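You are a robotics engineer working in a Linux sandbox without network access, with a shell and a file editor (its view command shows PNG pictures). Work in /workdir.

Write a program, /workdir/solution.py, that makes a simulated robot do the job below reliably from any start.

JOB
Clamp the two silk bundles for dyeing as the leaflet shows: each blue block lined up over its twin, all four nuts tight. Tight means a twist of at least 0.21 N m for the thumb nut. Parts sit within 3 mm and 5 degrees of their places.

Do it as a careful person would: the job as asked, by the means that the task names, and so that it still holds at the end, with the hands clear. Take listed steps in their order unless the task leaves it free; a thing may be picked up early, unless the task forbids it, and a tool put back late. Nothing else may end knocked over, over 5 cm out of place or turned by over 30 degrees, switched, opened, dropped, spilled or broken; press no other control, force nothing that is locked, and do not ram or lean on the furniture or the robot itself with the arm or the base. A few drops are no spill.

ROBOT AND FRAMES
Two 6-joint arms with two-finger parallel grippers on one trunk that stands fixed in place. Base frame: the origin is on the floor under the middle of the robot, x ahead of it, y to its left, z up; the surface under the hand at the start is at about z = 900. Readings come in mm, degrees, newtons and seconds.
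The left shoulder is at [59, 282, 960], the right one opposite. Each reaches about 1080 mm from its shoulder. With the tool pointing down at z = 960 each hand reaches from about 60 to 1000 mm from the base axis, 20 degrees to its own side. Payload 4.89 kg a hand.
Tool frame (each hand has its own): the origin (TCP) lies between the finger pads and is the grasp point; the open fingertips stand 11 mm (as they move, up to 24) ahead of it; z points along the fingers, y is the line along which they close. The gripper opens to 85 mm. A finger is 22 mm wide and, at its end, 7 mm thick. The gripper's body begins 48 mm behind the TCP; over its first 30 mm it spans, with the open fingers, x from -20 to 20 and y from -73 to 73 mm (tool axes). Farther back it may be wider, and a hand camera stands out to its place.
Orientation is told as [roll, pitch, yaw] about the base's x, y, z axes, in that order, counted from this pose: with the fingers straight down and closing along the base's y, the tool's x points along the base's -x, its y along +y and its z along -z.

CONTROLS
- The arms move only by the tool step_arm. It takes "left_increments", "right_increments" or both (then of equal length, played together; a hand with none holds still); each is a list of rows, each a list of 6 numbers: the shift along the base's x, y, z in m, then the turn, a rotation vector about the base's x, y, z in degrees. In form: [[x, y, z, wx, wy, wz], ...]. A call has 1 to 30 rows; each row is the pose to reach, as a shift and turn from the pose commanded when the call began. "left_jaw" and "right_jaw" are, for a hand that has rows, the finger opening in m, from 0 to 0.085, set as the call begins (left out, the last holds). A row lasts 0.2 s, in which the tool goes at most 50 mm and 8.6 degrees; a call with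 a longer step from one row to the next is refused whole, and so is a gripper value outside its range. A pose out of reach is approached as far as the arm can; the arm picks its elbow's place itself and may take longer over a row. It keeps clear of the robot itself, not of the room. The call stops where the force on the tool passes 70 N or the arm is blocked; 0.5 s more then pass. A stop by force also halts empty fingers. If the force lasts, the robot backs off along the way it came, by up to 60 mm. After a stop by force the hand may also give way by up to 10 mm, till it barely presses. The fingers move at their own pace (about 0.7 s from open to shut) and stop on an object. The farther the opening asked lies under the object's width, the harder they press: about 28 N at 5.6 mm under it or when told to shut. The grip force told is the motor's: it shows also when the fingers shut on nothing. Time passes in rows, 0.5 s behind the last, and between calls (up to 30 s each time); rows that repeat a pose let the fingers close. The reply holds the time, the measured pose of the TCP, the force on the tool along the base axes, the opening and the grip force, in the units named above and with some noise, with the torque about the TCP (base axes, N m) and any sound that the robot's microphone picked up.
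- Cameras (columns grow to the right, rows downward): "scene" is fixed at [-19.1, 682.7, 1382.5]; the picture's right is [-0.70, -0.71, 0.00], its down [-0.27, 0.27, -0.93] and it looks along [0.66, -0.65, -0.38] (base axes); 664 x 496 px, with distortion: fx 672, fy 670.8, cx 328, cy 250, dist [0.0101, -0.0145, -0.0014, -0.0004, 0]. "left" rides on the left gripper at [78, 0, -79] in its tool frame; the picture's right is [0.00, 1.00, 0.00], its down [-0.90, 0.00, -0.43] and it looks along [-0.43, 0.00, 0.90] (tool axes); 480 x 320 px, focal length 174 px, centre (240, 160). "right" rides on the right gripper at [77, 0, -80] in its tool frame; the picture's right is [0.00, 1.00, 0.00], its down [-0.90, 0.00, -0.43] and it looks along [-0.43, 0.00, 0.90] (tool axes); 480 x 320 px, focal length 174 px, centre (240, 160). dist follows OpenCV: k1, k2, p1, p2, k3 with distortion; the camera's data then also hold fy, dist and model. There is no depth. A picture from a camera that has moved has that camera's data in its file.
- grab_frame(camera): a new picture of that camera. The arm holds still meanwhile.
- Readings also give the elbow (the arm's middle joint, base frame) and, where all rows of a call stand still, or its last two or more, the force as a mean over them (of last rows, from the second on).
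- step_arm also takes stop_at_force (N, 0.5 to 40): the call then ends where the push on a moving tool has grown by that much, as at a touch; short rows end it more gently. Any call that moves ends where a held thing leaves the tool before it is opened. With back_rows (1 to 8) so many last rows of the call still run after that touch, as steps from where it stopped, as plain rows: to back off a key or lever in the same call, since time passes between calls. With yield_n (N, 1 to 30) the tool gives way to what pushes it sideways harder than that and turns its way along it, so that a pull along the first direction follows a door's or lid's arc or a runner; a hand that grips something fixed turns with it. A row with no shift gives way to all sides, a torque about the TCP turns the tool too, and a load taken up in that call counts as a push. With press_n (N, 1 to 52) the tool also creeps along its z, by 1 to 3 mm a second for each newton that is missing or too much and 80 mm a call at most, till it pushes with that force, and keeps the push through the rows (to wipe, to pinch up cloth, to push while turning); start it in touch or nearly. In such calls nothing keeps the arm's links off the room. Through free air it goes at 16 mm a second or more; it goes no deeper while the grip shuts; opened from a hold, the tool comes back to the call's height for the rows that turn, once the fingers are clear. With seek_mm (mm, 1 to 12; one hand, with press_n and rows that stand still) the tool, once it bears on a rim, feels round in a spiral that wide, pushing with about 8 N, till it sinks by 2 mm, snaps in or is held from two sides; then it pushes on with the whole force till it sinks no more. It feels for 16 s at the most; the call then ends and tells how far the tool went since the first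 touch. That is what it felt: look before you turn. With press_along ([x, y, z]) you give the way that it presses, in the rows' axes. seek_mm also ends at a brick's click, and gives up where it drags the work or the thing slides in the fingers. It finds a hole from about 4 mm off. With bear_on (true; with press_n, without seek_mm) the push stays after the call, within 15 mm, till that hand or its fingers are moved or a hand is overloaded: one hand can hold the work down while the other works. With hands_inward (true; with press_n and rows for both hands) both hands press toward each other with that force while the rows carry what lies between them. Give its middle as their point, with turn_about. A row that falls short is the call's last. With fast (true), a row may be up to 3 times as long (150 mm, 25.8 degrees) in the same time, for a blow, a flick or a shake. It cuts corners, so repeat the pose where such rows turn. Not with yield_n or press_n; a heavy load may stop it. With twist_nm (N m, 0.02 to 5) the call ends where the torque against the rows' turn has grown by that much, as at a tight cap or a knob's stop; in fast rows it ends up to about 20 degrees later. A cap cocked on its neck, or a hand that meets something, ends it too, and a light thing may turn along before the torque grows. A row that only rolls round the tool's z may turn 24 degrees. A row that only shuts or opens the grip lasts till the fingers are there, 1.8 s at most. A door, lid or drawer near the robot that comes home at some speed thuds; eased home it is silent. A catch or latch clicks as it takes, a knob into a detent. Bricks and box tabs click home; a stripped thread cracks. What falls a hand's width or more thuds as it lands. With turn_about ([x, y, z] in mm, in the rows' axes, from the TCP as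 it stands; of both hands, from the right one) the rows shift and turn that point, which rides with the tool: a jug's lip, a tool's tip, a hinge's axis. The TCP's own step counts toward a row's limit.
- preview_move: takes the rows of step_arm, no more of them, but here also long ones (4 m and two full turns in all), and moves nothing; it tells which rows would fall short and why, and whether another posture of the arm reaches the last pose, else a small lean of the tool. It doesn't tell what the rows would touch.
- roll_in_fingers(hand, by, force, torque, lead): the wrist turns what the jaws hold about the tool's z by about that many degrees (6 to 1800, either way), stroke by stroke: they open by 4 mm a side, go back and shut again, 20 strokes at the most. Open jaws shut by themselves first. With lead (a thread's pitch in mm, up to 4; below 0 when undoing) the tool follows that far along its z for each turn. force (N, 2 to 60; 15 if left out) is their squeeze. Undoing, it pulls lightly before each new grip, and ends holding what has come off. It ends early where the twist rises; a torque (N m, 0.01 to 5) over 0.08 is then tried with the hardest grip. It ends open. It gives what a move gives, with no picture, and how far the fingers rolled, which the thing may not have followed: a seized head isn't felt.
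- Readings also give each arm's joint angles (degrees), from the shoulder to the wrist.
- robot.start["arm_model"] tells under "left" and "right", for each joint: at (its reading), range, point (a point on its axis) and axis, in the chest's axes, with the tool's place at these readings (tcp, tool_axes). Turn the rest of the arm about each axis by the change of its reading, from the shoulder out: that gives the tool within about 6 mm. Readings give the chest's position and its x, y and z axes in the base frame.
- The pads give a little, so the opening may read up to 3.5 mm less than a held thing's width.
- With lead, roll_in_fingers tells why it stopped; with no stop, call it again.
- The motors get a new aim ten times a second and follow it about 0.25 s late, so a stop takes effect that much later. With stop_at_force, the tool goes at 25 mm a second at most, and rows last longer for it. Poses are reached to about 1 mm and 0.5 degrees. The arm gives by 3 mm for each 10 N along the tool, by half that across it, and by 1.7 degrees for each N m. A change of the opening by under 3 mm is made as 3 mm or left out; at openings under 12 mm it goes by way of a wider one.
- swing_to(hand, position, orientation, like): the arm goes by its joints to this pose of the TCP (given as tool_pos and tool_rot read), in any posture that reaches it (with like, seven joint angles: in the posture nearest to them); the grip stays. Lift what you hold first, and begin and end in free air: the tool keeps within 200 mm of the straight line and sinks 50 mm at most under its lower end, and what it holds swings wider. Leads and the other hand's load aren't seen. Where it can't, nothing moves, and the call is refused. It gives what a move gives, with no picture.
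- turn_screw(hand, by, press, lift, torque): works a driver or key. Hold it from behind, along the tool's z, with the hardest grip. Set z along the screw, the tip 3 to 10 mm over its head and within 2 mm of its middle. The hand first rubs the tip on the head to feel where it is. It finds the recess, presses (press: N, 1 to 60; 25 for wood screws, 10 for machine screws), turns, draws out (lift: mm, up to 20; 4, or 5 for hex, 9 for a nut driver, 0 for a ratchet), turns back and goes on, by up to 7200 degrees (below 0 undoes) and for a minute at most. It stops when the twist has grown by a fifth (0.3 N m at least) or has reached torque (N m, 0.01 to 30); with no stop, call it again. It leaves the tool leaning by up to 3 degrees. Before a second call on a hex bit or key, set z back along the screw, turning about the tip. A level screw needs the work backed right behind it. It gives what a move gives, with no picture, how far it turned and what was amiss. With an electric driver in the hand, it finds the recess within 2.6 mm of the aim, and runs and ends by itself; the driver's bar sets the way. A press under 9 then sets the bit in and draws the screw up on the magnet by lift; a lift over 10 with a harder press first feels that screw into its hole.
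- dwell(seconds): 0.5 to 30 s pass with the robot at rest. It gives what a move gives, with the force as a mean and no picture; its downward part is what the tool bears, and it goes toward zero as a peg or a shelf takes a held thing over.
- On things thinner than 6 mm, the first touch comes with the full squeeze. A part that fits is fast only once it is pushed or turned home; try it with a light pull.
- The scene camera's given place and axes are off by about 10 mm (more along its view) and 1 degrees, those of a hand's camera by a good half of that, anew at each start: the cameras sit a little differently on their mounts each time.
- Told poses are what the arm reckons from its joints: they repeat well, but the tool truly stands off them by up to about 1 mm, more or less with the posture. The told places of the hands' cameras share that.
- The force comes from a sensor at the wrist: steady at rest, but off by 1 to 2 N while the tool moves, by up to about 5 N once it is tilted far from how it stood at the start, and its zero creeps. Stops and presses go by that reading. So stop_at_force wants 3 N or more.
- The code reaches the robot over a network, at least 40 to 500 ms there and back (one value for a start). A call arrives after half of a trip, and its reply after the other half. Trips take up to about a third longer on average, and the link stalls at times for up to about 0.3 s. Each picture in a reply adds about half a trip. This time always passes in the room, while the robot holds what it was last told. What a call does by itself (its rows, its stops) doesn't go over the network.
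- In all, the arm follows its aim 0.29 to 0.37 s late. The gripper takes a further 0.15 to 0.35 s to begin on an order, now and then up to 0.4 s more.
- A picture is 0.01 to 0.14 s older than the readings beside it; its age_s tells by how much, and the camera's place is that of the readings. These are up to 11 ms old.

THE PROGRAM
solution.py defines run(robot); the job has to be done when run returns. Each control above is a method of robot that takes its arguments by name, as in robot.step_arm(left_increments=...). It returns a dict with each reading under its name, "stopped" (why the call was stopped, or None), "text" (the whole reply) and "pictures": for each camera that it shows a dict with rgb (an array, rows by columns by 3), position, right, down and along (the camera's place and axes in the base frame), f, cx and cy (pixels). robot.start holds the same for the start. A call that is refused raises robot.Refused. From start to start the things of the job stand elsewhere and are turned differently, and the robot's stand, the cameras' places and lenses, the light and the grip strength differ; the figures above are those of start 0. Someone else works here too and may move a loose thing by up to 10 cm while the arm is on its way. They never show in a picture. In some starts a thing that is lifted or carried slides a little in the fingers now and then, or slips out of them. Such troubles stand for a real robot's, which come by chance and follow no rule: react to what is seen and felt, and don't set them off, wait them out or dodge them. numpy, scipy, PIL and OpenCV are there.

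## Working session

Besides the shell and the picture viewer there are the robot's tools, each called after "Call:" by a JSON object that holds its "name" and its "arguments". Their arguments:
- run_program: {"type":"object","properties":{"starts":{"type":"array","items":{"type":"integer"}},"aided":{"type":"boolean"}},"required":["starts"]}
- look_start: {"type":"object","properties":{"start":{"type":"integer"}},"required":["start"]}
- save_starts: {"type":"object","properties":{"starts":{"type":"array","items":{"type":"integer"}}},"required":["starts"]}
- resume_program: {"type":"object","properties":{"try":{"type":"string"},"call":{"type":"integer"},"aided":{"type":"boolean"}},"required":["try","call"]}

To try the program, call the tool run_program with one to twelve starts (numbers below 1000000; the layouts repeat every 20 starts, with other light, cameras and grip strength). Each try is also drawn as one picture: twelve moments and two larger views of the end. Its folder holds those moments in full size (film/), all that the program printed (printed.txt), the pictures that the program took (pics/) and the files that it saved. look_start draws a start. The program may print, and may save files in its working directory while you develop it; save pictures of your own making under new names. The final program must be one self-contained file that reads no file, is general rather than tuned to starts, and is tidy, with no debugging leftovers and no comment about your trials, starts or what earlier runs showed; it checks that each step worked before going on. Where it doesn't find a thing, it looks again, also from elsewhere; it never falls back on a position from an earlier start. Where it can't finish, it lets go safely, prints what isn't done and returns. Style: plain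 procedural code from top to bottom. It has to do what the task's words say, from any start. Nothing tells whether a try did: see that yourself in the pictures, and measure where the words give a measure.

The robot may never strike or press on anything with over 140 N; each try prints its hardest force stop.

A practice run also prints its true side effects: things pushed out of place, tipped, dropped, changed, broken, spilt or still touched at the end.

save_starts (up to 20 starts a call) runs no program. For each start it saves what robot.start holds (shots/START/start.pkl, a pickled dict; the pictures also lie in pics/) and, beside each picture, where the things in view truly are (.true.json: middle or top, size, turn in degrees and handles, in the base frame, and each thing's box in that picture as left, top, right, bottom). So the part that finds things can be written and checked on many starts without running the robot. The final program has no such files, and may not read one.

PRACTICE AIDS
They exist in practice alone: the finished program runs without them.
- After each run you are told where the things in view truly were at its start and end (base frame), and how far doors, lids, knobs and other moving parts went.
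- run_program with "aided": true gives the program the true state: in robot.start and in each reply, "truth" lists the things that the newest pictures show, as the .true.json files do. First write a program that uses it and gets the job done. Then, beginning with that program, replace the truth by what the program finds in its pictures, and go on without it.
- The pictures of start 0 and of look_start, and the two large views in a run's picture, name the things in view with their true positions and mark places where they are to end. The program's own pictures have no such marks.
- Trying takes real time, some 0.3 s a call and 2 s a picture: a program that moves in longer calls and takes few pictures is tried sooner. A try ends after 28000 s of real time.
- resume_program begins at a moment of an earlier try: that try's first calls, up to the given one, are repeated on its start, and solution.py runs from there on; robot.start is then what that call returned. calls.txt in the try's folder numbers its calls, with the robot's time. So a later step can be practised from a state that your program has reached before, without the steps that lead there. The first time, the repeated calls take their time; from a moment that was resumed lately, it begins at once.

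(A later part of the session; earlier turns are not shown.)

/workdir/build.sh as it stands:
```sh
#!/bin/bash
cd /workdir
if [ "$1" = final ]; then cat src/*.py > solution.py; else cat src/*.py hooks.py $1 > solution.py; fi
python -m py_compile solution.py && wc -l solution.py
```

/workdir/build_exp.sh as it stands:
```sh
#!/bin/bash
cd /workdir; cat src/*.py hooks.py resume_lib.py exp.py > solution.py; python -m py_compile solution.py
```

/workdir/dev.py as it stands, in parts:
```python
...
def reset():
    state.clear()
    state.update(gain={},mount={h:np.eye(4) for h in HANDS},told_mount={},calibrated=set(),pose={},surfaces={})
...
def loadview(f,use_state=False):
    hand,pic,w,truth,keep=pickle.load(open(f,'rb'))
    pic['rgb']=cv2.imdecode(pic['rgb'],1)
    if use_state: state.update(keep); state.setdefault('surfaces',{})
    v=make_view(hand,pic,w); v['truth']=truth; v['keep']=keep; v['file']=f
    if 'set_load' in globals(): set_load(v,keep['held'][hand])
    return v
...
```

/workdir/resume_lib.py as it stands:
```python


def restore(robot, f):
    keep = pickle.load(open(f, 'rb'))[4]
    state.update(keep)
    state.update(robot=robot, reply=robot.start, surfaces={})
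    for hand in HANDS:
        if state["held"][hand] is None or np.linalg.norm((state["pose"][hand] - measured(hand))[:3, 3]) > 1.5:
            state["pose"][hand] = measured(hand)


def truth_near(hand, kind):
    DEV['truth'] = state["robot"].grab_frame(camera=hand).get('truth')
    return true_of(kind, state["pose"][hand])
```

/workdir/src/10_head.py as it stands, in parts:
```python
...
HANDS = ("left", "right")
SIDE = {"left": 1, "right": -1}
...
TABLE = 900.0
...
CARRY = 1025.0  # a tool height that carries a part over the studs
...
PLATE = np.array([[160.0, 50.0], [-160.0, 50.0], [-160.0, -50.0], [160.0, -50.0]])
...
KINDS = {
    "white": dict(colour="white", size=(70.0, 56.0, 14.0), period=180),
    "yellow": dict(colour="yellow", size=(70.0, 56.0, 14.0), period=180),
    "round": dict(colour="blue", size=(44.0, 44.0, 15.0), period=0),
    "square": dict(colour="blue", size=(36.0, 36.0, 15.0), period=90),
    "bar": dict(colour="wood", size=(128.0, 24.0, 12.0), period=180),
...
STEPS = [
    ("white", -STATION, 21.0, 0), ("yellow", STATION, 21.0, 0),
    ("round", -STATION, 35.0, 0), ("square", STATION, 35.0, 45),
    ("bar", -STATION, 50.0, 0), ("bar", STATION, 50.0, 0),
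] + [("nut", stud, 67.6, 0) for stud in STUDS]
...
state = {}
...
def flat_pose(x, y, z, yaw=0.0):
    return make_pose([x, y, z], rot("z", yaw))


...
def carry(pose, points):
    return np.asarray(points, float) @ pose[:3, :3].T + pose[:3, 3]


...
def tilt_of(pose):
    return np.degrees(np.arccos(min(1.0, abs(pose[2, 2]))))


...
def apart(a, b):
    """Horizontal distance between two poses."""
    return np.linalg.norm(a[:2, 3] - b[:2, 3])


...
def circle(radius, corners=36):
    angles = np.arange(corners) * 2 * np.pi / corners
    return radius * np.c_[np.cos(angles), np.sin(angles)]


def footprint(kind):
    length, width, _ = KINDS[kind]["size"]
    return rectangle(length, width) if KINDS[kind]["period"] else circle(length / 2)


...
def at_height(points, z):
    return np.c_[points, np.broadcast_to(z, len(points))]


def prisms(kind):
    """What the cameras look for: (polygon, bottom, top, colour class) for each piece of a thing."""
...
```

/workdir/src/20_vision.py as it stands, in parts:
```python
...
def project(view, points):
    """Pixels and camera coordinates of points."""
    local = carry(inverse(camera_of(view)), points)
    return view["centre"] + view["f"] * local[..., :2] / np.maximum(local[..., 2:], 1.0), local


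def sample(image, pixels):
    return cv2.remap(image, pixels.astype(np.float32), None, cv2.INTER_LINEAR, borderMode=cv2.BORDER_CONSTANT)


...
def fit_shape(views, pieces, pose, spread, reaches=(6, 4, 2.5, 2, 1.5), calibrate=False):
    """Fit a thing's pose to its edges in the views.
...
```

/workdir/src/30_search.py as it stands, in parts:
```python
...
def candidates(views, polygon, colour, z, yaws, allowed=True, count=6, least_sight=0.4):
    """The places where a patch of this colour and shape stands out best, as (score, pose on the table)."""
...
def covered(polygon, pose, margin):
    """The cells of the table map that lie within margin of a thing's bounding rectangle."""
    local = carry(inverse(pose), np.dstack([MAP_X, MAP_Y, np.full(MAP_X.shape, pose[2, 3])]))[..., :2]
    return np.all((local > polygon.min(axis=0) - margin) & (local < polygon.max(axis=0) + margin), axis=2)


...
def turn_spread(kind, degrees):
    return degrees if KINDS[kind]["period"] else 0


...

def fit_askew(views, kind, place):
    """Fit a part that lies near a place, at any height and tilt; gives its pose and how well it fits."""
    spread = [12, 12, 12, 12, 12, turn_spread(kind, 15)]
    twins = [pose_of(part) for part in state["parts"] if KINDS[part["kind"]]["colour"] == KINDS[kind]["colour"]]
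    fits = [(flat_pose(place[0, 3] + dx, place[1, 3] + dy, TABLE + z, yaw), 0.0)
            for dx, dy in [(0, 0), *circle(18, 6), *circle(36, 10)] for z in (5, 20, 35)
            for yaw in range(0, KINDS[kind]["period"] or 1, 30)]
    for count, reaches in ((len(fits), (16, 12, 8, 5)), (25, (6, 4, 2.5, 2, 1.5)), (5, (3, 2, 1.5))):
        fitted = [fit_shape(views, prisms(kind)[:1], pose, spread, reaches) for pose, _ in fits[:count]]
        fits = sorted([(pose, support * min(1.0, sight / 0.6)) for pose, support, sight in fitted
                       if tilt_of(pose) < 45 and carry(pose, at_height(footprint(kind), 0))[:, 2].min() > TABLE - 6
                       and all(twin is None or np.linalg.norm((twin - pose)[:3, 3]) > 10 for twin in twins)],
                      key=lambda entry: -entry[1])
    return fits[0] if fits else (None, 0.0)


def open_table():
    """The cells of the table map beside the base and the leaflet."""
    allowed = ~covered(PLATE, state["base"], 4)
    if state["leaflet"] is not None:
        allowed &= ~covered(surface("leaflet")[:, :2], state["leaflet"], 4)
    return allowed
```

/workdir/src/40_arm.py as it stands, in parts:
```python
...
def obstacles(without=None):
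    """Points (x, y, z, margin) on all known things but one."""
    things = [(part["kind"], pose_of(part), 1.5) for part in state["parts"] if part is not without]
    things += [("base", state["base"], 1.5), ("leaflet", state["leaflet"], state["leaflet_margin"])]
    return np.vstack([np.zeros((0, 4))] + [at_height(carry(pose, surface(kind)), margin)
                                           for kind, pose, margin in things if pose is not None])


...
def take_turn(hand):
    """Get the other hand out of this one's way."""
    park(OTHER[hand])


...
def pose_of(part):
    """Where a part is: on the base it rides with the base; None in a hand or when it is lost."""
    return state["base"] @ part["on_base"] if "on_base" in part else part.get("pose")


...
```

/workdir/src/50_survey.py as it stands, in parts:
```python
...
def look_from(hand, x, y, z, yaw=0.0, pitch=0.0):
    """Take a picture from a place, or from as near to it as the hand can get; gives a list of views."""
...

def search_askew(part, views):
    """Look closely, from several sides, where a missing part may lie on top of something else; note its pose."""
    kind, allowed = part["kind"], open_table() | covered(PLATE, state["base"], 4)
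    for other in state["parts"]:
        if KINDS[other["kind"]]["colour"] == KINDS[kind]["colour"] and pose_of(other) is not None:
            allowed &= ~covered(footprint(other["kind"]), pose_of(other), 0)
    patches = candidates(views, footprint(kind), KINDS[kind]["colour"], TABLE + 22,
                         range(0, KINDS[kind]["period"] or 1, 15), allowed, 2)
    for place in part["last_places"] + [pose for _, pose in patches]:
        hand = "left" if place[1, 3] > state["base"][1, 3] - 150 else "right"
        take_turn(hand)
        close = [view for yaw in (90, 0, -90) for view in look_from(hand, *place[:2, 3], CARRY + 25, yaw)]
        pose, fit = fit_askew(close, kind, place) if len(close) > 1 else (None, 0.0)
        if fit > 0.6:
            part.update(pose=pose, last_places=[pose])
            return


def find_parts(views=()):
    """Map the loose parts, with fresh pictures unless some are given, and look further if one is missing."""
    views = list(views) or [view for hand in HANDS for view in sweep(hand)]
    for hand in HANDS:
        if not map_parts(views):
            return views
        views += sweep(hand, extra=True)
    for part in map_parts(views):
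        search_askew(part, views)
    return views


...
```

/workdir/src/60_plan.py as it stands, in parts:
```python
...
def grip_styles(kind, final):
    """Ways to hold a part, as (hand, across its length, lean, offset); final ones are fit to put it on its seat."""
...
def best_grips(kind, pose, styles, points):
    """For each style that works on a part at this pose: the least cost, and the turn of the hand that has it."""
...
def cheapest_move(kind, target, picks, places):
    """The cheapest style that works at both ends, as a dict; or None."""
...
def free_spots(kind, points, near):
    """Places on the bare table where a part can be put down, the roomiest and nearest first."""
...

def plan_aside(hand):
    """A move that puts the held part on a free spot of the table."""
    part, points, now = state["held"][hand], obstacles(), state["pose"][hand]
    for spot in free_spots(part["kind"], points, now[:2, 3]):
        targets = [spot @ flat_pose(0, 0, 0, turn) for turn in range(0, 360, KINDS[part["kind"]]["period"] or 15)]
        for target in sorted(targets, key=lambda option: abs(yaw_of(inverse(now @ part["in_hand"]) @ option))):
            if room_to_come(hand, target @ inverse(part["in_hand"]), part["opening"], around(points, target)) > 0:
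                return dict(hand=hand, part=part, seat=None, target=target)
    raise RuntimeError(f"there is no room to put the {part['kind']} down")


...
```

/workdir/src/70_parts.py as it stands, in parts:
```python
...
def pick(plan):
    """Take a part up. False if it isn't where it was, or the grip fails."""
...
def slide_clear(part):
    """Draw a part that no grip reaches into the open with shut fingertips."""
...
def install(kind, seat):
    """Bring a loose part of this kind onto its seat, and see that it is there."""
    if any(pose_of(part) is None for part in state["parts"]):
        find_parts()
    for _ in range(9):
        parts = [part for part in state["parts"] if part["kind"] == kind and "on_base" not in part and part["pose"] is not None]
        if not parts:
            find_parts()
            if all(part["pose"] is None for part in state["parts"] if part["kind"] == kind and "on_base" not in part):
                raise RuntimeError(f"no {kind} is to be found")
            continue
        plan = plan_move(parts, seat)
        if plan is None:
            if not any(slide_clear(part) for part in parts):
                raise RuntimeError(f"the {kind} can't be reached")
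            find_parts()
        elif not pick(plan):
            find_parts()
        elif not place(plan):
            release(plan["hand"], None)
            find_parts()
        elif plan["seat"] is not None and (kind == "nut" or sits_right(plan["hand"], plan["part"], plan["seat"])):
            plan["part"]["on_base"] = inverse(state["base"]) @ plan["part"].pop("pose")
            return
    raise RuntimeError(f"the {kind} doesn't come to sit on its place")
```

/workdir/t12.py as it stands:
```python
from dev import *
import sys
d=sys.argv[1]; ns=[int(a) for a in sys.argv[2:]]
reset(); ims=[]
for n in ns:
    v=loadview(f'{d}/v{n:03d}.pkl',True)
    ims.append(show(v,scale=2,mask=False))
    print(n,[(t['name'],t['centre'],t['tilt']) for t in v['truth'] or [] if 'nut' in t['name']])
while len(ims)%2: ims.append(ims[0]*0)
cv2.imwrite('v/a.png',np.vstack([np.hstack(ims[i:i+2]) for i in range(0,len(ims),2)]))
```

```bash
cd /workdir && cat > ed.py <<'EOF'
def sub(p, old, new):
    s=open(p).read(); assert s.count(old)==1,(p,old[:60],s.count(old)); open(p,'w').write(s.replace(old,new))
def between(p,a,b):
    s=open(p).read(); i=s.index(a); return s[i:s.index(b,i)]
EOF
python3 - <<'EOF'
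from ed import *
p='src/50_survey.py'
sub(p,between(p,'def search_askew','def find_parts'),'''def search_askew(part, views):
    """Look closely, from several sides, where a missing part may lie on top of something else; note its pose."""
    kind, colour = part["kind"], KINDS[part["kind"]]["colour"]
    allowed = (state["bare"] | covered(PLATE, state["base"], 15)) & covered(PLATE, state["base"], 260)
    twins = [other for other in state["parts"] if KINDS[other["kind"]]["colour"] == colour and pose_of(other) is not None]
    for twin in twins:
        allowed &= ~covered(footprint(twin["kind"]), pose_of(twin), 0)
    patches = candidates(views, footprint(kind), colour, TABLE + 22, range(0, KINDS[kind]["period"] or 1, 15), allowed, 2)
    for hand in HANDS:
        for place in [pose for _, pose in patches] + part["last_places"]:
            if (place[1, 3] - state["base"][1, 3]) * SIDE[hand] > -150:
                take_turn(hand)
                close = [view for yaw in (90, 0, -90) for view in look_from(hand, *place[:2, 3], CARRY + 25, yaw)]
                pose, fit = fit_askew(close, kind, place, [pose_of(twin) for twin in twins])
                if fit > 0.6:
                    part.update(pose=pose, last_places=[pose])
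                    return


''')
p='src/30_search.py'
sub(p,between(p,'def fit_askew','def open_table'),'''def fit_askew(views, kind, place, taken):
    """Fit a part that lies near a place, at any height and tilt, but not at a taken pose; gives its pose and fit."""
    spread = [12, 12, 12, 12, 12, turn_spread(kind, 15)]
    fits = [(flat_pose(place[0, 3] + dx, place[1, 3] + dy, TABLE + z, yaw), 0.0)
            for dx, dy in [(0, 0), *circle(18, 6), *circle(36, 10), *circle(54, 14)] for z in (5, 20, 35)
            for yaw in range(0, KINDS[kind]["period"] or 1, 30) if len(views) > 1]
    for count, reaches in ((len(fits), (16, 12, 8, 5)), (25, (6, 4, 2.5, 2, 1.5)), (5, (3, 2, 1.5))):
        fitted = [fit_shape(views, prisms(kind)[:1], pose, spread, reaches) for pose, _ in fits[:count]]
        fits = sorted([(pose, support * min(1.0, sight / 0.6)) for pose, support, sight in fitted
                       if tilt_of(pose) < 45 and carry(pose, at_height(footprint(kind), 0))[:, 2].min() > TABLE - 6
                       and all(np.linalg.norm((other - pose)[:3, 3]) > 10 for other in taken)],
                      key=lambda entry: -entry[1])
    return fits[0] if fits else (None, 0.0)


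''')
p='src/60_plan.py'
sub(p,'''def plan_aside(hand):''','''def plan_clearing(part):
    """A move that takes a neighbour away from a part that no grip reaches."""
    others = [other for other in state["parts"] if other is not part and other.get("pose") is not None]
    for other in sorted(others, key=lambda option: apart(option["pose"], part["pose"]))[:3]:
        kind, points = other["kind"], obstacles(other)
        picks = best_grips(kind, other["pose"], grip_styles(kind, False), points)
        for spot in free_spots(kind, points, state["base"][:2, 3]) if picks else []:
            away = cheapest_move(kind, spot, picks, best_grips(kind, spot, sorted(picks, key=picks.get)[:6], points))
            if away and apart(spot, part["pose"]) > 110:
                return dict(away, part=other, seat=None)
    raise RuntimeError(f"the {part['kind']} can't be reached")


def plan_aside(hand):''')
p='src/70_parts.py'
sub(p,between(p,'''        if plan is None:
''','''            find_parts()
        elif not place(plan):'''),'''        if plan is None and any(slide_clear(part) for part in parts):
            find_parts()
            continue
        plan = plan or plan_clearing(parts[0])
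        if not pick(plan):
''')
sub(p,'for _ in range(9):','for _ in range(12):')
EOF
echo "traced('plan_clearing')" >> hooks.py; sed -n '/^def install/,$p' src/70_parts.py; tail -n 3 runs/026_start210/calls.txt; head -n 2 runs/026_start210/calls.txt; ls runs/026_start210/v04*
```

```text
def install(kind, seat):
    """Bring a loose part of this kind onto its seat, and see that it is there."""
    if any(pose_of(part) is None for part in state["parts"]):
        find_parts()
    for _ in range(12):
        parts = [part for part in state["parts"] if part["kind"] == kind and "on_base" not in part and part["pose"] is not None]
        if not parts:
            find_parts()
            if all(part["pose"] is None for part in state["parts"] if part["kind"] == kind and "on_base" not in part):
                raise RuntimeError(f"no {kind} is to be found")
            continue
        plan = plan_move(parts, seat)
        if plan is None and any(slide_clear(part) for part in parts):
            find_parts()
            continue
        plan = plan or plan_clearing(parts[0])
        if not pick(plan):
            find_parts()
        elif not place(plan):
            release(plan["hand"], None)
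            find_parts()
        elif plan["seat"] is not None and (kind == "nut" or sits_right(plan["hand"], plan["part"], plan["seat"])):
            plan["part"]["on_base"] = inverse(state["base"]) @ plan["part"].pop("pose")
            return
    raise RuntimeError(f"the {kind} doesn't come to sit on its place")
260 443.4 s grab_frame
261 445.3 s step_arm
262 445.4 s grab_frame
1 1.4 s step_arm
2 2.8 s step_arm
runs/026_start210/v040.pkl
runs/026_start210/v041.pkl
runs/026_start210/v042.pkl
runs/026_start210/v043.pkl
runs/026_start210/v044.pkl
runs/026_start210/v045.pkl
runs/026_start210/v046.pkl
runs/026_start210/v047.pkl
runs/026_start210/v048.pkl
```

```bash
cd /workdir && cat > exp.py <<'EOF'
def run(robot):
    restore(robot, '/workdir/runs/026_start210/v048.pkl')
    for kind, x, z, turn in STEPS[2:]:
        install(kind, flat_pose(x, 0, z, turn))
EOF
./build_exp.sh
```

```text
(no output)
```

Call:
{"name": "resume_program", "arguments": {"try": "runs/026_start210", "call": 262}}

```text
start 210: the program ran to its end; ended at 804 s after 248 calls; force stops 0; side effects: none; picture: runs/027_start210/film.png
truly, at the start (base frame, mm): dye clamp base middle [573.0, -68.0, 936.0], turned -86.0 degrees; white silk bundle middle [565.0, -324.0, 907.0], turned 4.0 degrees; round resist block middle [705.0, -330.0, 907.0], turned -70.0 degrees; clamp bar middle [751.0, -44.0, 906.0], turned -94.0 degrees; yellow silk bundle middle [592.0, 254.0, 907.0], turned 116.0 degrees; square resist block middle [718.0, 174.0, 907.0], turned -33.0 degrees; clamp bar middle [759.0, -213.0, 906.0], turned 92.0 degrees; thumb nut middle [680.0, -37.0, 908.0], turned -51.0 degrees; thumb nut middle [688.0, -105.0, 908.0], turned 176.0 degrees; thumb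 nut middle [680.0, -164.0, 908.0], turned -56.0 degrees; thumb nut middle [706.0, -257.0, 908.0], turned -81.0 degrees; dyeing leaflet middle [646.0, -586.0, 1033.0], turned -89.0 degrees
truly, at the end (base frame, mm): dye clamp base middle [571.0, -68.0, 936.0], turned -86.0 degrees; white silk bundle middle [567.0, 17.0, 928.0], turned -87.0 degrees; round resist block middle [566.0, 16.0, 942.0], turned -121.0 degrees; clamp bar middle [566.0, 17.0, 956.0], turned -86.0 degrees; yellow silk bundle middle [577.0, -153.0, 928.0], turned -86.0 degrees; square resist block middle [577.0, -153.0, 942.0], turned 4.0 degrees; clamp bar middle [577.0, -153.0, 956.0], turned 93.0 degrees; thumb nut middle [573.0, -103.0, 976.0], turned -78.0 degrees; thumb nut middle [569.0, -33.0, 976.0], turned 157.0 degrees; thumb nut middle [562.0, 67.0, 976.0], turned -54.0 degrees; thumb nut middle [580.0, -203.0, 976.0], turned -94.0 degrees; dyeing leaflet middle [646.0, -586.0, 1033.0], turned -89.0 degrees; orange city block middle [577.0, 665.0, 912.0], turned -10.0 degrees; grey city block middle [673.0, 666.0, 912.0], turned 82.0 degrees
```

```bash
cd /workdir && grep -E "plan_clearing|go_by|fit_base.*False|find_base_again|start_nut|sits_right|pull" runs/027_start210/log.txt | cut -c1-190; ./build.sh
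```

```text
[ 488  194]    go_by (645 21 960 y-0) (645 21 960 y-0) (644 21 960 y-27) (644 21 960 y-39) (644 21 960 y-41) (644 21 980 y-41)
[ 492  198]    go_by (644 21 980 y-41) (568 16 982 y-41)
[ 505  212] sits_right left round@(567.2 16.1 935.0) y-41.3 t0.0 (-85.0 0.0 35.0) y45.0 t0.0 -> True (0.4 -0.0 0.0) y-0.0 t0.0 
[ 519  224]    go_by (718 173 961 y12) (718 173 961 y12) (655 11 961 y30) (666 -148 961 y47) (651 -149 961 y49) (651 -149 980 y49)
[ 523  229]    go_by (651 -149 980 y49) (578 -153 982 y49)
[ 537  242] sits_right left square@(578.9 -153.1 935.0) y48.6 t0.0 (85.0 0.0 35.0) y135.0 t0.0 -> True (0.4 -0.2 0.0) y-0.1 t0.0 
[ 552  255]    go_by (752 -45 962 y-94) (752 -45 962 y-94) (669 23 962 y-88) (669 23 962 y-88) (634 20 962 y-86) (634 20 1008 y-86)
[ 555  259]    go_by (634 20 1008 y-86) (567 17 1009 y-86)
[ 572  276] sits_right left bar@(567.5 16.4 950.0) y93.8 t0.0 (-85.0 0.0 50.0) y-180.0 t0.0 -> True (-0.5 -0.4 0.0) y0.1 t0.0 
[ 594  291]    go_by (762 -207 964 y88) (762 -207 964 y88) (724 -54 964 y90) (724 -54 964 y90) (742 -53 964 y90) (742 -53 964 y90)
[ 597  294]    go_by (742 -53 964 y90) (742 -53 949 y90)
[ 622  315]    go_by (742 -60 962 y90) (742 -60 962 y90) (730 -143 962 y92) (730 -143 962 y92) (645 -149 962 y94) (645 -149 1008 y94)
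[ 625  318]    go_by (645 -149 1008 y94) (579 -154 1008 y94)
[ 642  334] sits_right right bar@(578.2 -152.9 950.0) y93.3 t0.0 (85.0 0.0 50.0) y180.0 t0.0 -> True (0.1 0.2 0.0) y-0.5 t0.0 
[ 658  347]    go_by (692 -184 962 y15) (692 -184 962 y15) (727 -52 962 y22) (718 77 962 y29) (633 71 962 y34) (633 71 1008 y34)
[ 662  353]    go_by (633 71 1008 y34) (564 66 1009 y34)
[ 685  384]    pull [2.1, -0.6, -1.1] (564.5 66.9 993.8) y13.8 t0.3
[ 687  387]    pull [-0.4, 0.0, -5.0] (564.1 66.8 995.5) y13.7 t0.4
[ 688  390] start_nut right -0.10 -> True 
[ 707  407]    go_by (689 -105 962 y15) (689 -105 962 y15) (640 -30 962 y19) (640 -30 962 y19) (640 -30 962 y19) (640 -30 1008 y19)
[ 709  410]    go_by (640 -30 1008 y19) (569 -33 1009 y19)
[ 724  431]    pull [-0.4, 1.0, -2.4] (568.4 -33.0 994.3) y-0.9 t0.2
[ 726  433] start_nut right 0.50 -> True 
[ 744  450]    go_by (680 -37 962 y30) (680 -37 962 y30) (659 -97 962 y21) (659 -97 962 y21) (644 -98 962 y19) (644 -98 1008 y19)
[ 746  453]    go_by (644 -98 1008 y19) (574 -103 1008 y19)
[ 762  472]    pull [-0.5, 0.0, -1.9] (573.6 -103.2 994.2) y-0.3 t0.1
[ 763  474] start_nut right 0.40 -> True 
[ 780  489]    go_by (707 -257 962 y0) (707 -257 962 y-0) (666 -197 962 y3) (666 -197 962 y3) (651 -198 962 y4) (651 -198 1008 y4)
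[ 783  492]    go_by (651 -198 1008 y4) (582 -203 1008 y4)
[ 798  509]    pull [-1.0, 0.6, -2.8] (580.6 -203.1 994.5) y-15.9 t0.2
[ 800  511] start_nut right 0.40 -> True 
1652 solution.py
```

Call:
{"name": "run_program", "arguments": {"starts": [511,519,513,507]}}

```text
start 511: the program crashed; ended at 123 s after 66 calls; force stops 0; side effects: none; picture: runs/028_start511/film.png
truly, at the start (base frame, mm): dye clamp base middle [711.0, 18.0, 936.0], turned -85.0 degrees; white silk bundle middle [696.0, -222.0, 907.0], turned 10.0 degrees; round resist block middle [840.0, -276.0, 907.0], turned 1.0 degrees; clamp bar middle [825.0, 52.0, 906.0], turned -99.0 degrees; yellow silk bundle middle [680.0, 263.0, 907.0], turned 60.0 degrees; square resist block middle [835.0, 172.0, 907.0], turned 52.0 degrees; clamp bar middle [826.0, -101.0, 906.0], turned 81.0 degrees; thumb nut middle [832.0, 280.0, 908.0], turned -80.0 degrees; thumb nut middle [613.0, 92.0, 908.0], turned -112.0 degrees; thumb nut middle [619.0, -200.0, 908.0], turned -131.0 degrees; thumb nut middle [832.0, -211.0, 908.0], turned 94.0 degrees
truly, at the end (base frame, mm): dye clamp base middle [711.0, 18.0, 936.0], turned -85.0 degrees; white silk bundle middle [696.0, -222.0, 907.0], turned 10.0 degrees; round resist block middle [840.0, -276.0, 907.0], turned 1.0 degrees; clamp bar middle [825.0, 52.0, 906.0], turned -99.0 degrees; yellow silk bundle middle [680.0, 263.0, 907.0], turned 60.0 degrees; square resist block middle [835.0, 172.0, 907.0], turned 52.0 degrees; clamp bar middle [826.0, -101.0, 906.0], turned 81.0 degrees; thumb nut middle [832.0, 280.0, 908.0], turned -80.0 degrees; thumb nut middle [613.0, 92.0, 908.0], turned -112.0 degrees; thumb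 nut middle [619.0, -200.0, 908.0], turned -131.0 degrees; thumb nut middle [832.0, -211.0, 908.0], turned 94.0 degrees
Traceback (most recent call last):
  File "solution.py", line 1632, in run
    _run(R()); log('END')
    ~~~~^^^^^
  File "solution.py", line 1545, in run
    survey(robot)
    ~~~~~~^^^^^^^
  File "solution.py", line 966, in survey
    views = find_parts(views)
  File "solution.py", line 1598, in g
    try: r = f(*a, **k)
             ~^^^^^^^^^
  File "solution.py", line 940, in find_parts
    search_askew(part, views)
    ~~~~~~~~~~~~^^^^^^^^^^^^^
  File "solution.py", line 1598, in g
    try: r = f(*a, **k)
             ~^^^^^^^^^
  File "solution.py", line 916, in search_askew
    allowed = (state["bare"] | covered(PLATE, state["base"], 15)) & covered(PLATE, state["base"], 260)
               ~~~~~^^^^^^^^
KeyError: 'bare'

start 519: the program ran to its end; ended at 1473 s after 660 calls; force stops 0; side effects: none; picture: runs/028_start519/film.png
truly, at the start (base frame, mm): dye clamp base middle [655.0, 20.0, 936.0], turned -90.0 degrees; white silk bundle middle [617.0, -213.0, 907.0], turned -138.0 degrees; round resist block middle [710.0, -225.0, 907.0], turned -64.0 degrees; clamp bar middle [773.0, 119.0, 906.0], turned -54.0 degrees; yellow silk bundle middle [619.0, 339.0, 907.0], turned -60.0 degrees; square resist block middle [698.0, 240.0, 907.0], turned -40.0 degrees; clamp bar middle [784.0, -107.0, 906.0], turned -91.0 degrees; thumb nut middle [790.0, 276.0, 908.0], turned -174.0 degrees; thumb nut middle [742.0, 21.0, 908.0], turned 95.0 degrees; thumb nut middle [568.0, -91.0, 908.0], turned -164.0 degrees; thumb nut middle [773.0, -235.0, 908.0], turned -108.0 degrees; dyeing leaflet middle [685.0, -488.0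, 1033.0], turned -92.0 degrees
truly, at the end (base frame, mm): dye clamp base middle [651.0, 20.0, 936.0], turned -90.0 degrees; white silk bundle middle [650.0, 104.0, 928.0], turned 91.0 degrees; round resist block middle [650.0, 105.0, 942.0], turned -33.0 degrees; clamp bar middle [650.0, 104.0, 956.0], turned -90.0 degrees; yellow silk bundle middle [651.0, -64.0, 928.0], turned 90.0 degrees; square resist block middle [650.0, -65.0, 942.0], turned 0.0 degrees; clamp bar middle [651.0, -65.0, 956.0], turned -90.0 degrees; thumb nut middle [650.0, 155.0, 970.0], turned 159.0 degrees; thumb nut middle [650.0, 55.0, 970.0], turned 32.0 degrees; thumb nut middle [651.0, -15.0, 970.0], turned -175.0 degrees; thumb nut middle [651.0, -115.0, 970.0], turned -177.0 degrees; dyeing leaflet middle [685.0, -488.0, 1033.0], turned -92.0 degrees
Both bundles are clamped and all four nuts are tight.

start 513: the program ran to its end; ended at 1258 s after 577 calls; force stops 0; side effects: none; picture: runs/028_start513/film.png
truly, at the start (base frame, mm): dye clamp base middle [655.0, 20.0, 936.0], turned -90.0 degrees; white silk bundle middle [655.0, -200.0, 907.0], turned 132.0 degrees; round resist block middle [779.0, -192.0, 907.0], turned -115.0 degrees; clamp bar middle [771.0, 360.0, 906.0], turned -80.0 degrees; yellow silk bundle middle [655.0, 351.0, 907.0], turned 167.0 degrees; square resist block middle [782.0, 136.0, 907.0], turned -17.0 degrees; clamp bar middle [798.0, -60.0, 906.0], turned -89.0 degrees; thumb nut middle [798.0, 233.0, 908.0], turned 148.0 degrees; thumb nut middle [708.0, 220.0, 908.0], turned 57.0 degrees; thumb nut middle [741.0, -104.0, 908.0], turned 162.0 degrees; thumb nut middle [773.0, 54.0, 908.0], turned 49.0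 degrees
truly, at the end (base frame, mm): dye clamp base middle [653.0, 20.0, 936.0], turned -90.0 degrees; white silk bundle middle [654.0, 104.0, 928.0], turned 90.0 degrees; round resist block middle [654.0, 103.0, 942.0], turned 170.0 degrees; clamp bar middle [654.0, 104.0, 956.0], turned -90.0 degrees; yellow silk bundle middle [654.0, -65.0, 928.0], turned -90.0 degrees; square resist block middle [653.0, -65.0, 942.0], turned 0.0 degrees; clamp bar middle [653.0, -64.0, 956.0], turned -91.0 degrees; thumb nut middle [654.0, 155.0, 970.0], turned 67.0 degrees; thumb nut middle [653.0, -15.0, 970.0], turned 71.0 degrees; thumb nut middle [653.0, -115.0, 970.0], turned 120.0 degrees; thumb nut middle [653.0, 55.0, 970.0], turned 58.0 degrees; dyeing leaflet middle [693.0, -497.0, 1033.0], turned -84.0 degrees
Both bundles are clamped and all four nuts are tight.

start 507: the program ran to its end; ended at 1382 s after 699 calls; force stops 0; side effects: none; picture: runs/028_start507/film.png
truly, at the start (base frame, mm): dye clamp base middle [604.0, -71.0, 936.0], turned -90.0 degrees; white silk bundle middle [553.0, -324.0, 907.0], turned -102.0 degrees; round resist block middle [681.0, -282.0, 907.0], turned -65.0 degrees; clamp bar middle [706.0, -109.0, 906.0], turned -96.0 degrees; yellow silk bundle middle [534.0, 160.0, 907.0], turned 123.0 degrees; square resist block middle [661.0, 220.0, 907.0], turned -81.0 degrees; clamp bar middle [682.0, -354.0, 906.0], turned -8.0 degrees; thumb nut middle [621.0, 128.0, 908.0], turned -148.0 degrees; thumb nut middle [517.0, -137.0, 908.0], turned 159.0 degrees; thumb nut middle [703.0, 102.0, 908.0], turned -156.0 degrees; thumb nut middle [517.0, -248.0, 908.0], turned 148.0 degrees; dyeing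 leaflet middle [679.0, -600.0, 1033.0], turned -90.0 degrees
truly, at the end (base frame, mm): dye clamp base middle [603.0, -72.0, 936.0], turned -90.0 degrees; white silk bundle middle [603.0, 12.0, 928.0], turned 90.0 degrees; round resist block middle [603.0, 12.0, 942.0], turned -110.0 degrees; clamp bar middle [603.0, 13.0, 956.0], turned 90.0 degrees; yellow silk bundle middle [604.0, -157.0, 928.0], turned 90.0 degrees; square resist block middle [604.0, -157.0, 942.0], turned 0.0 degrees; clamp bar middle [604.0, -157.0, 956.0], turned 90.0 degrees; thumb nut middle [604.0, -207.0, 970.0], turned -74.0 degrees; thumb nut middle [603.0, -37.0, 970.0], turned 156.0 degrees; thumb nut middle [604.0, -107.0, 970.0], turned 173.0 degrees; thumb nut middle [603.0, 63.0, 970.0], turned 160.0 degrees; dyeing leaflet middle [679.0, -600.0, 1033.0], turned -90.0 degrees
Both bundles are clamped and all four nuts are tight.
```

```bash
cd /workdir; grep -E "map_parts|calibrate|spot_leaf" runs/028_start511/log.txt | cut -c1-220; for r in 519 513 507; do echo == $r; grep -E "\] place plan.*-> False|\] pick plan.*-> False|sits_right.*-> False|plan_aside|start_nut.*False|fit_base.*False|find_base_again|refit_part.*False|map_parts|held thing|search_askew|plan_clearing" runs/028_start$r/log.txt | cut -c1-170; done; python3 t12.py runs/028_start511 0 6 7 9
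```

```text
[   2    9] spot_leaflet [vNone] -> None 
[   2   11] spot_leaflet [vNone] -> (680.1 -542.4 900.0) y-0.3 t0.0 
[  31   35] calibrate left -> [[v0 v1 v2 v3] True] (710.2 18.7 900.0) y-85.3 t0.0 [-3.67 -3.79  2.52] [-0.19 -0.05 -0.37]
[  68   65] calibrate right -> [[v10 v11 v12 v13] True] (710.9 18.5 900.0) y-85.4 t0.0 [ 2.01 -6.34  5.32] [ 0.22  0.22 -0.07]
[  78   74] spot_leaflet [v0 v6 v7 v8] -> (680.5 -543.7 900.0) y-0.0 t0.0 
[  78   78] map_parts [v0 v6 v7 v8] -> [yellow@None bar@None] wh(696 -220 900) ro(841 -277 900) sq(835 173 900) ba(826 -101 900) nu(613 93 900) nu(832 281 900) nu(619 -200 900) nu(832 -211 900)
[ 101   97] map_parts [v0 v6 v7 v8] -> [yellow@None bar@None] wh(696 -220 900) ro(841 -277 900) sq(835 173 900) ba(826 -101 900) nu(613 93 900) nu(832 281 900) nu(619 -200 900) nu(832 -211 900)
[ 122  117] map_parts [v0 v6 v7 v8] -> [yellow@None] wh(696 -220 900) ro(841 -276 900) sq(835 173 900) ba(826 -101 900) ba(826 53 900) nu(613 92 900) nu(832 281 900) nu(619 -200 900) nu(832 -211 900)
== 519
[  88   82] map_parts [v0 v6 v7 v8] -> [] wh(617 -213 900) ye(619 339 900) ro(710 -225 900) sq(698 240 900) ba(784 -107 900) ba(773 118 900) nu(742 22 900) nu(791 276 900
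[ 178  160] sits_right left yellow@(653.4 -64.4 921.0) y-90.2 t0.0 (85.0 0.0 21.0) y0.0 t0.0 -> False (-1.2 -1.5 0.0) y-0.1 t0.0 
[ 218  197] sits_right right yellow@(653.5 -63.0 921.0) y-89.6 t0.0 (85.0 0.0 21.0) y-0.0 t0.0 -> False (-1.9 -1.3 0.0) y0.3 t0.0 
[ 695  657] find_base_again right -> None 
[1083 1330] find_base_again left -> None 
== 513
[  86   80] map_parts [v0 v6 v7 v8] -> [] wh(656 -200 900) ye(655 349 900) ro(780 -192 900) sq(783 136 900) ba(772 360 900) ba(798 -61 900) nu(773 54 900) nu(741 -105 900
[ 534  509] find_base_again right -> None 
[ 899 1130] find_base_again left -> None 
== 507
[  74   73] map_parts [v0 v6 v7 v8] -> [] wh(553 -324 900) ye(535 159 900) ro(681 -283 900) sq(661 220 900) ba(706 -110 900) ba(681 -354 900) nu(703 101 900) nu(518 -137 
[ 302  275] map_parts [v50 v51 v52 v53] -> [] ba(637 -333 900) nu(517 -137 900) nu(704 101 900) nu(622 128 900) nu(517 -247 900)
[ 383  347] fit_base v70 -> False (603.9 -70.7 900.0) y-89.8 t0.0 
[ 386  350] find_base_again right -> None 
[ 586  572] find_base_again right -> None 
[1025 1287] find_base_again left -> None 
0 []
6 []
7 []
9 []
```

View /workdir/v/a.png

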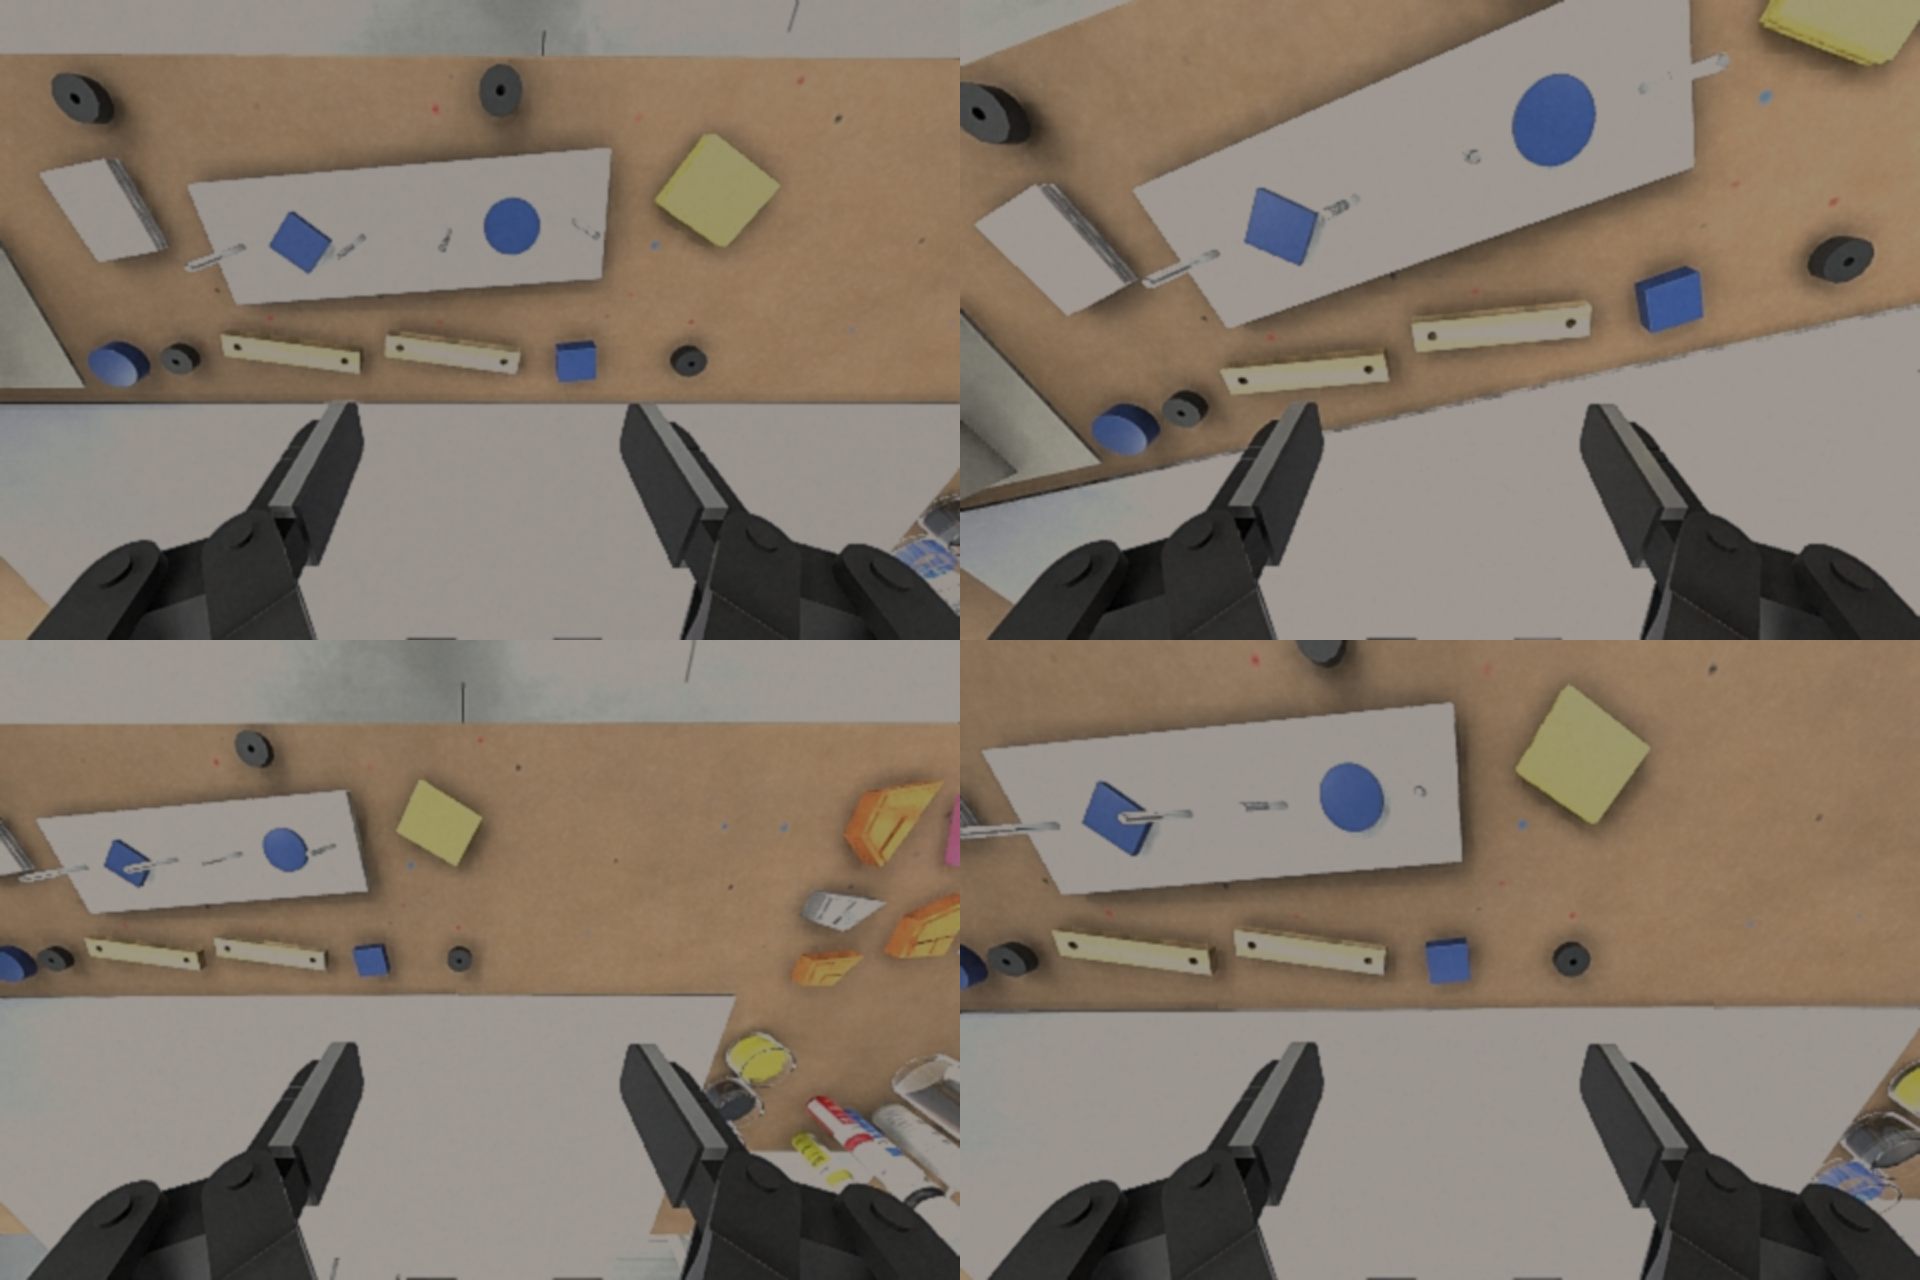

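```bash
cd /workdir && cat > t25.py <<'EOF'
from dev import *
import sys
for d in sys.argv[1:]:
    reset(); fs=sorted(glob.glob(d+'/v*.pkl')); loadview(fs[min(21,len(fs)-1)],True)
    parts=[(p['kind'],p['pose']) for p in state['parts'] if p.get('pose') is not None]
    if '511' in d: parts+=[('yellow',flat_pose(680,263,900,60)),('bar',flat_pose(825,52,900,-99))]
    out={}
    for f in fs[:20]:
        hand,pic,w,truth,keep=pickle.load(open(f,'rb')); state['gain']=dict(keep['gain'])
        v=loadview(f)
        for k,pose in parts:
            if k not in('white','yellow','bar'): continue
            l,w_,h=KINDS[k]['size']
            pts=np.array([[x*l,y*w_,h] for x in np.linspace(-.3,.3,7) for y in np.linspace(-.3,.3,5)])
            px,loc=project(v,carry(pose,pts))
            if loc[:,2].min()<20 or sample(v['mask'],px[None]).min()<.99 or np.linalg.norm(loc[0])>420: continue
            c=np.median(sample(v['image'],px[None])[0],axis=0)
            out.setdefault((v['hand'],k),[]).append(np.r_[c,255*state['gain'][v['hand']]])
    for k in sorted(out):
        a=np.array(out[k]); m=np.median(a,axis=0)
        print(d[-3:],k[0][0],k[1],len(a),'rgb',m[:3],'r/g %.2f b/g %.2f'%(m[0]/m[1],m[2]/m[1]),'b range %.2f %.2f'%(a[:,2].min(),a[:,2].max()),'ceil',m[3:])
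EOF
python3 t25.py runs/028_start5{11,19,13,07} runs/024_start21{5,6}
```

```text
511 l bar 9 rgb [1.38 1.31 1.16] r/g 1.05 b/g 0.89 b range 1.10 1.21 ceil [1.38 1.32 1.27]
511 l white 1 rgb [1.38 1.32 1.26] r/g 1.05 b/g 0.96 b range 1.26 1.26 ceil [1.38 1.32 1.27]
511 l yellow 7 rgb [1.39 1.33 0.89] r/g 1.04 b/g 0.67 b range 0.84 0.91 ceil [1.39 1.33 1.29]
511 r bar 12 rgb [1.8  1.58 1.22] r/g 1.14 b/g 0.77 b range 1.16 1.28 ceil [2.95 2.75 2.59]
511 r white 7 rgb [2.09 2.09 2.08] r/g 1.00 b/g 1.00 b range 1.94 2.14 ceil [2.83 2.63 2.49]
511 r yellow 3 rgb [1.87 1.71 0.82] r/g 1.09 b/g 0.48 b range 0.80 0.83 ceil [2.92 2.72 2.56]
519 l bar 8 rgb [1.72 1.55 1.2 ] r/g 1.11 b/g 0.78 b range 1.19 1.22 ceil [1.73 1.7  1.66]
519 l white 1 rgb [1.79 1.76 1.73] r/g 1.01 b/g 0.98 b range 1.73 1.73 ceil [1.79 1.77 1.73]
519 l yellow 5 rgb [1.64 1.62 0.9 ] r/g 1.01 b/g 0.55 b range 0.87 0.94 ceil [1.64 1.62 1.6 ]
519 r bar 11 rgb [1.82 1.59 1.24] r/g 1.15 b/g 0.78 b range 1.20 1.32 ceil [2.11 2.05 1.93]
519 r white 7 rgb [2.06 2.02 1.93] r/g 1.02 b/g 0.96 b range 1.84 2.09 ceil [2.11 2.05 1.93]
513 l bar 2 rgb [1.79 1.57 1.21] r/g 1.14 b/g 0.77 b range 1.20 1.23 ceil [2.25 2.33 2.37]
513 l white 2 rgb [1.99 2.02 2.02] r/g 0.99 b/g 1.00 b range 2.00 2.04 ceil [2.32 2.4  2.45]
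513 l yellow 5 rgb [1.94 1.8  0.87] r/g 1.08 b/g 0.48 b range 0.85 0.88 ceil [2.16 2.24 2.28]
513 r bar 8 rgb [1.67 1.61 1.25] r/g 1.03 b/g 0.77 b range 1.15 1.32 ceil [1.67 1.7  1.7 ]
513 r white 7 rgb [1.66 1.68 1.67] r/g 0.98 b/g 0.99 b range 1.65 1.90 ceil [1.66 1.69 1.68]
507 l bar 4 rgb [1.73 1.53 1.2 ] r/g 1.13 b/g 0.78 b range 1.12 1.24 ceil [2.28 2.26 2.25]
507 l yellow 5 rgb [1.91 1.75 0.86] r/g 1.09 b/g 0.49 b range 0.82 0.91 ceil [2.23 2.2  2.18]
507 r bar 12 rgb [1.76 1.56 1.23] r/g 1.13 b/g 0.79 b range 1.17 1.31 ceil [2.7  2.89 3.09]
507 r white 7 rgb [2.07 2.1  2.13] r/g 0.99 b/g 1.02 b range 2.05 2.14 ceil [2.7  2.89 3.08]
507 r yellow 1 rgb [1.92 1.77 0.84] r/g 1.08 b/g 0.48 b range 0.84 0.84 ceil [2.7  2.89 3.08]
215 l bar 7 rgb [1.81 1.6  1.24] r/g 1.13 b/g 0.77 b range 1.22 1.28 ceil [2.29 2.22 2.13]
215 l white 1 rgb [1.99 1.99 1.95] r/g 1.00 b/g 0.98 b range 1.95 1.95 ceil [2.32 2.26 2.17]
215 l yellow 7 rgb [1.94 1.79 0.88] r/g 1.08 b/g 0.49 b range 0.85 0.90 ceil [2.29 2.22 2.13]
215 r bar 13 rgb [1.81 1.6  1.23] r/g 1.13 b/g 0.77 b range 1.18 1.35 ceil [2.59 2.54 2.42]
215 r white 7 rgb [2.05 2.05 2.01] r/g 1.00 b/g 0.98 b range 1.95 2.13 ceil [2.48 2.42 2.28]
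216 l bar 11 rgb [1.89 1.68 1.32] r/g 1.12 b/g 0.78 b range 1.25 1.43 ceil [2.98 3.12 3.33]
216 l white 1 rgb [2.39 2.4  2.44] r/g 1.00 b/g 1.02 b range 2.44 2.44 ceil [3.07 3.21 3.43]
216 l yellow 6 rgb [1.97 1.82 0.86] r/g 1.08 b/g 0.47 b range 0.82 0.89 ceil [3.   3.14 3.35]
216 r bar 11 rgb [1.77 1.57 1.22] r/g 1.13 b/g 0.78 b range 1.19 1.28 ceil [2.62 2.6  2.71]
216 r white 7 rgb [2.16 2.14 2.15] r/g 1.01 b/g 1.00 b range 1.98 2.21 ceil [2.6  2.56 2.67]
```

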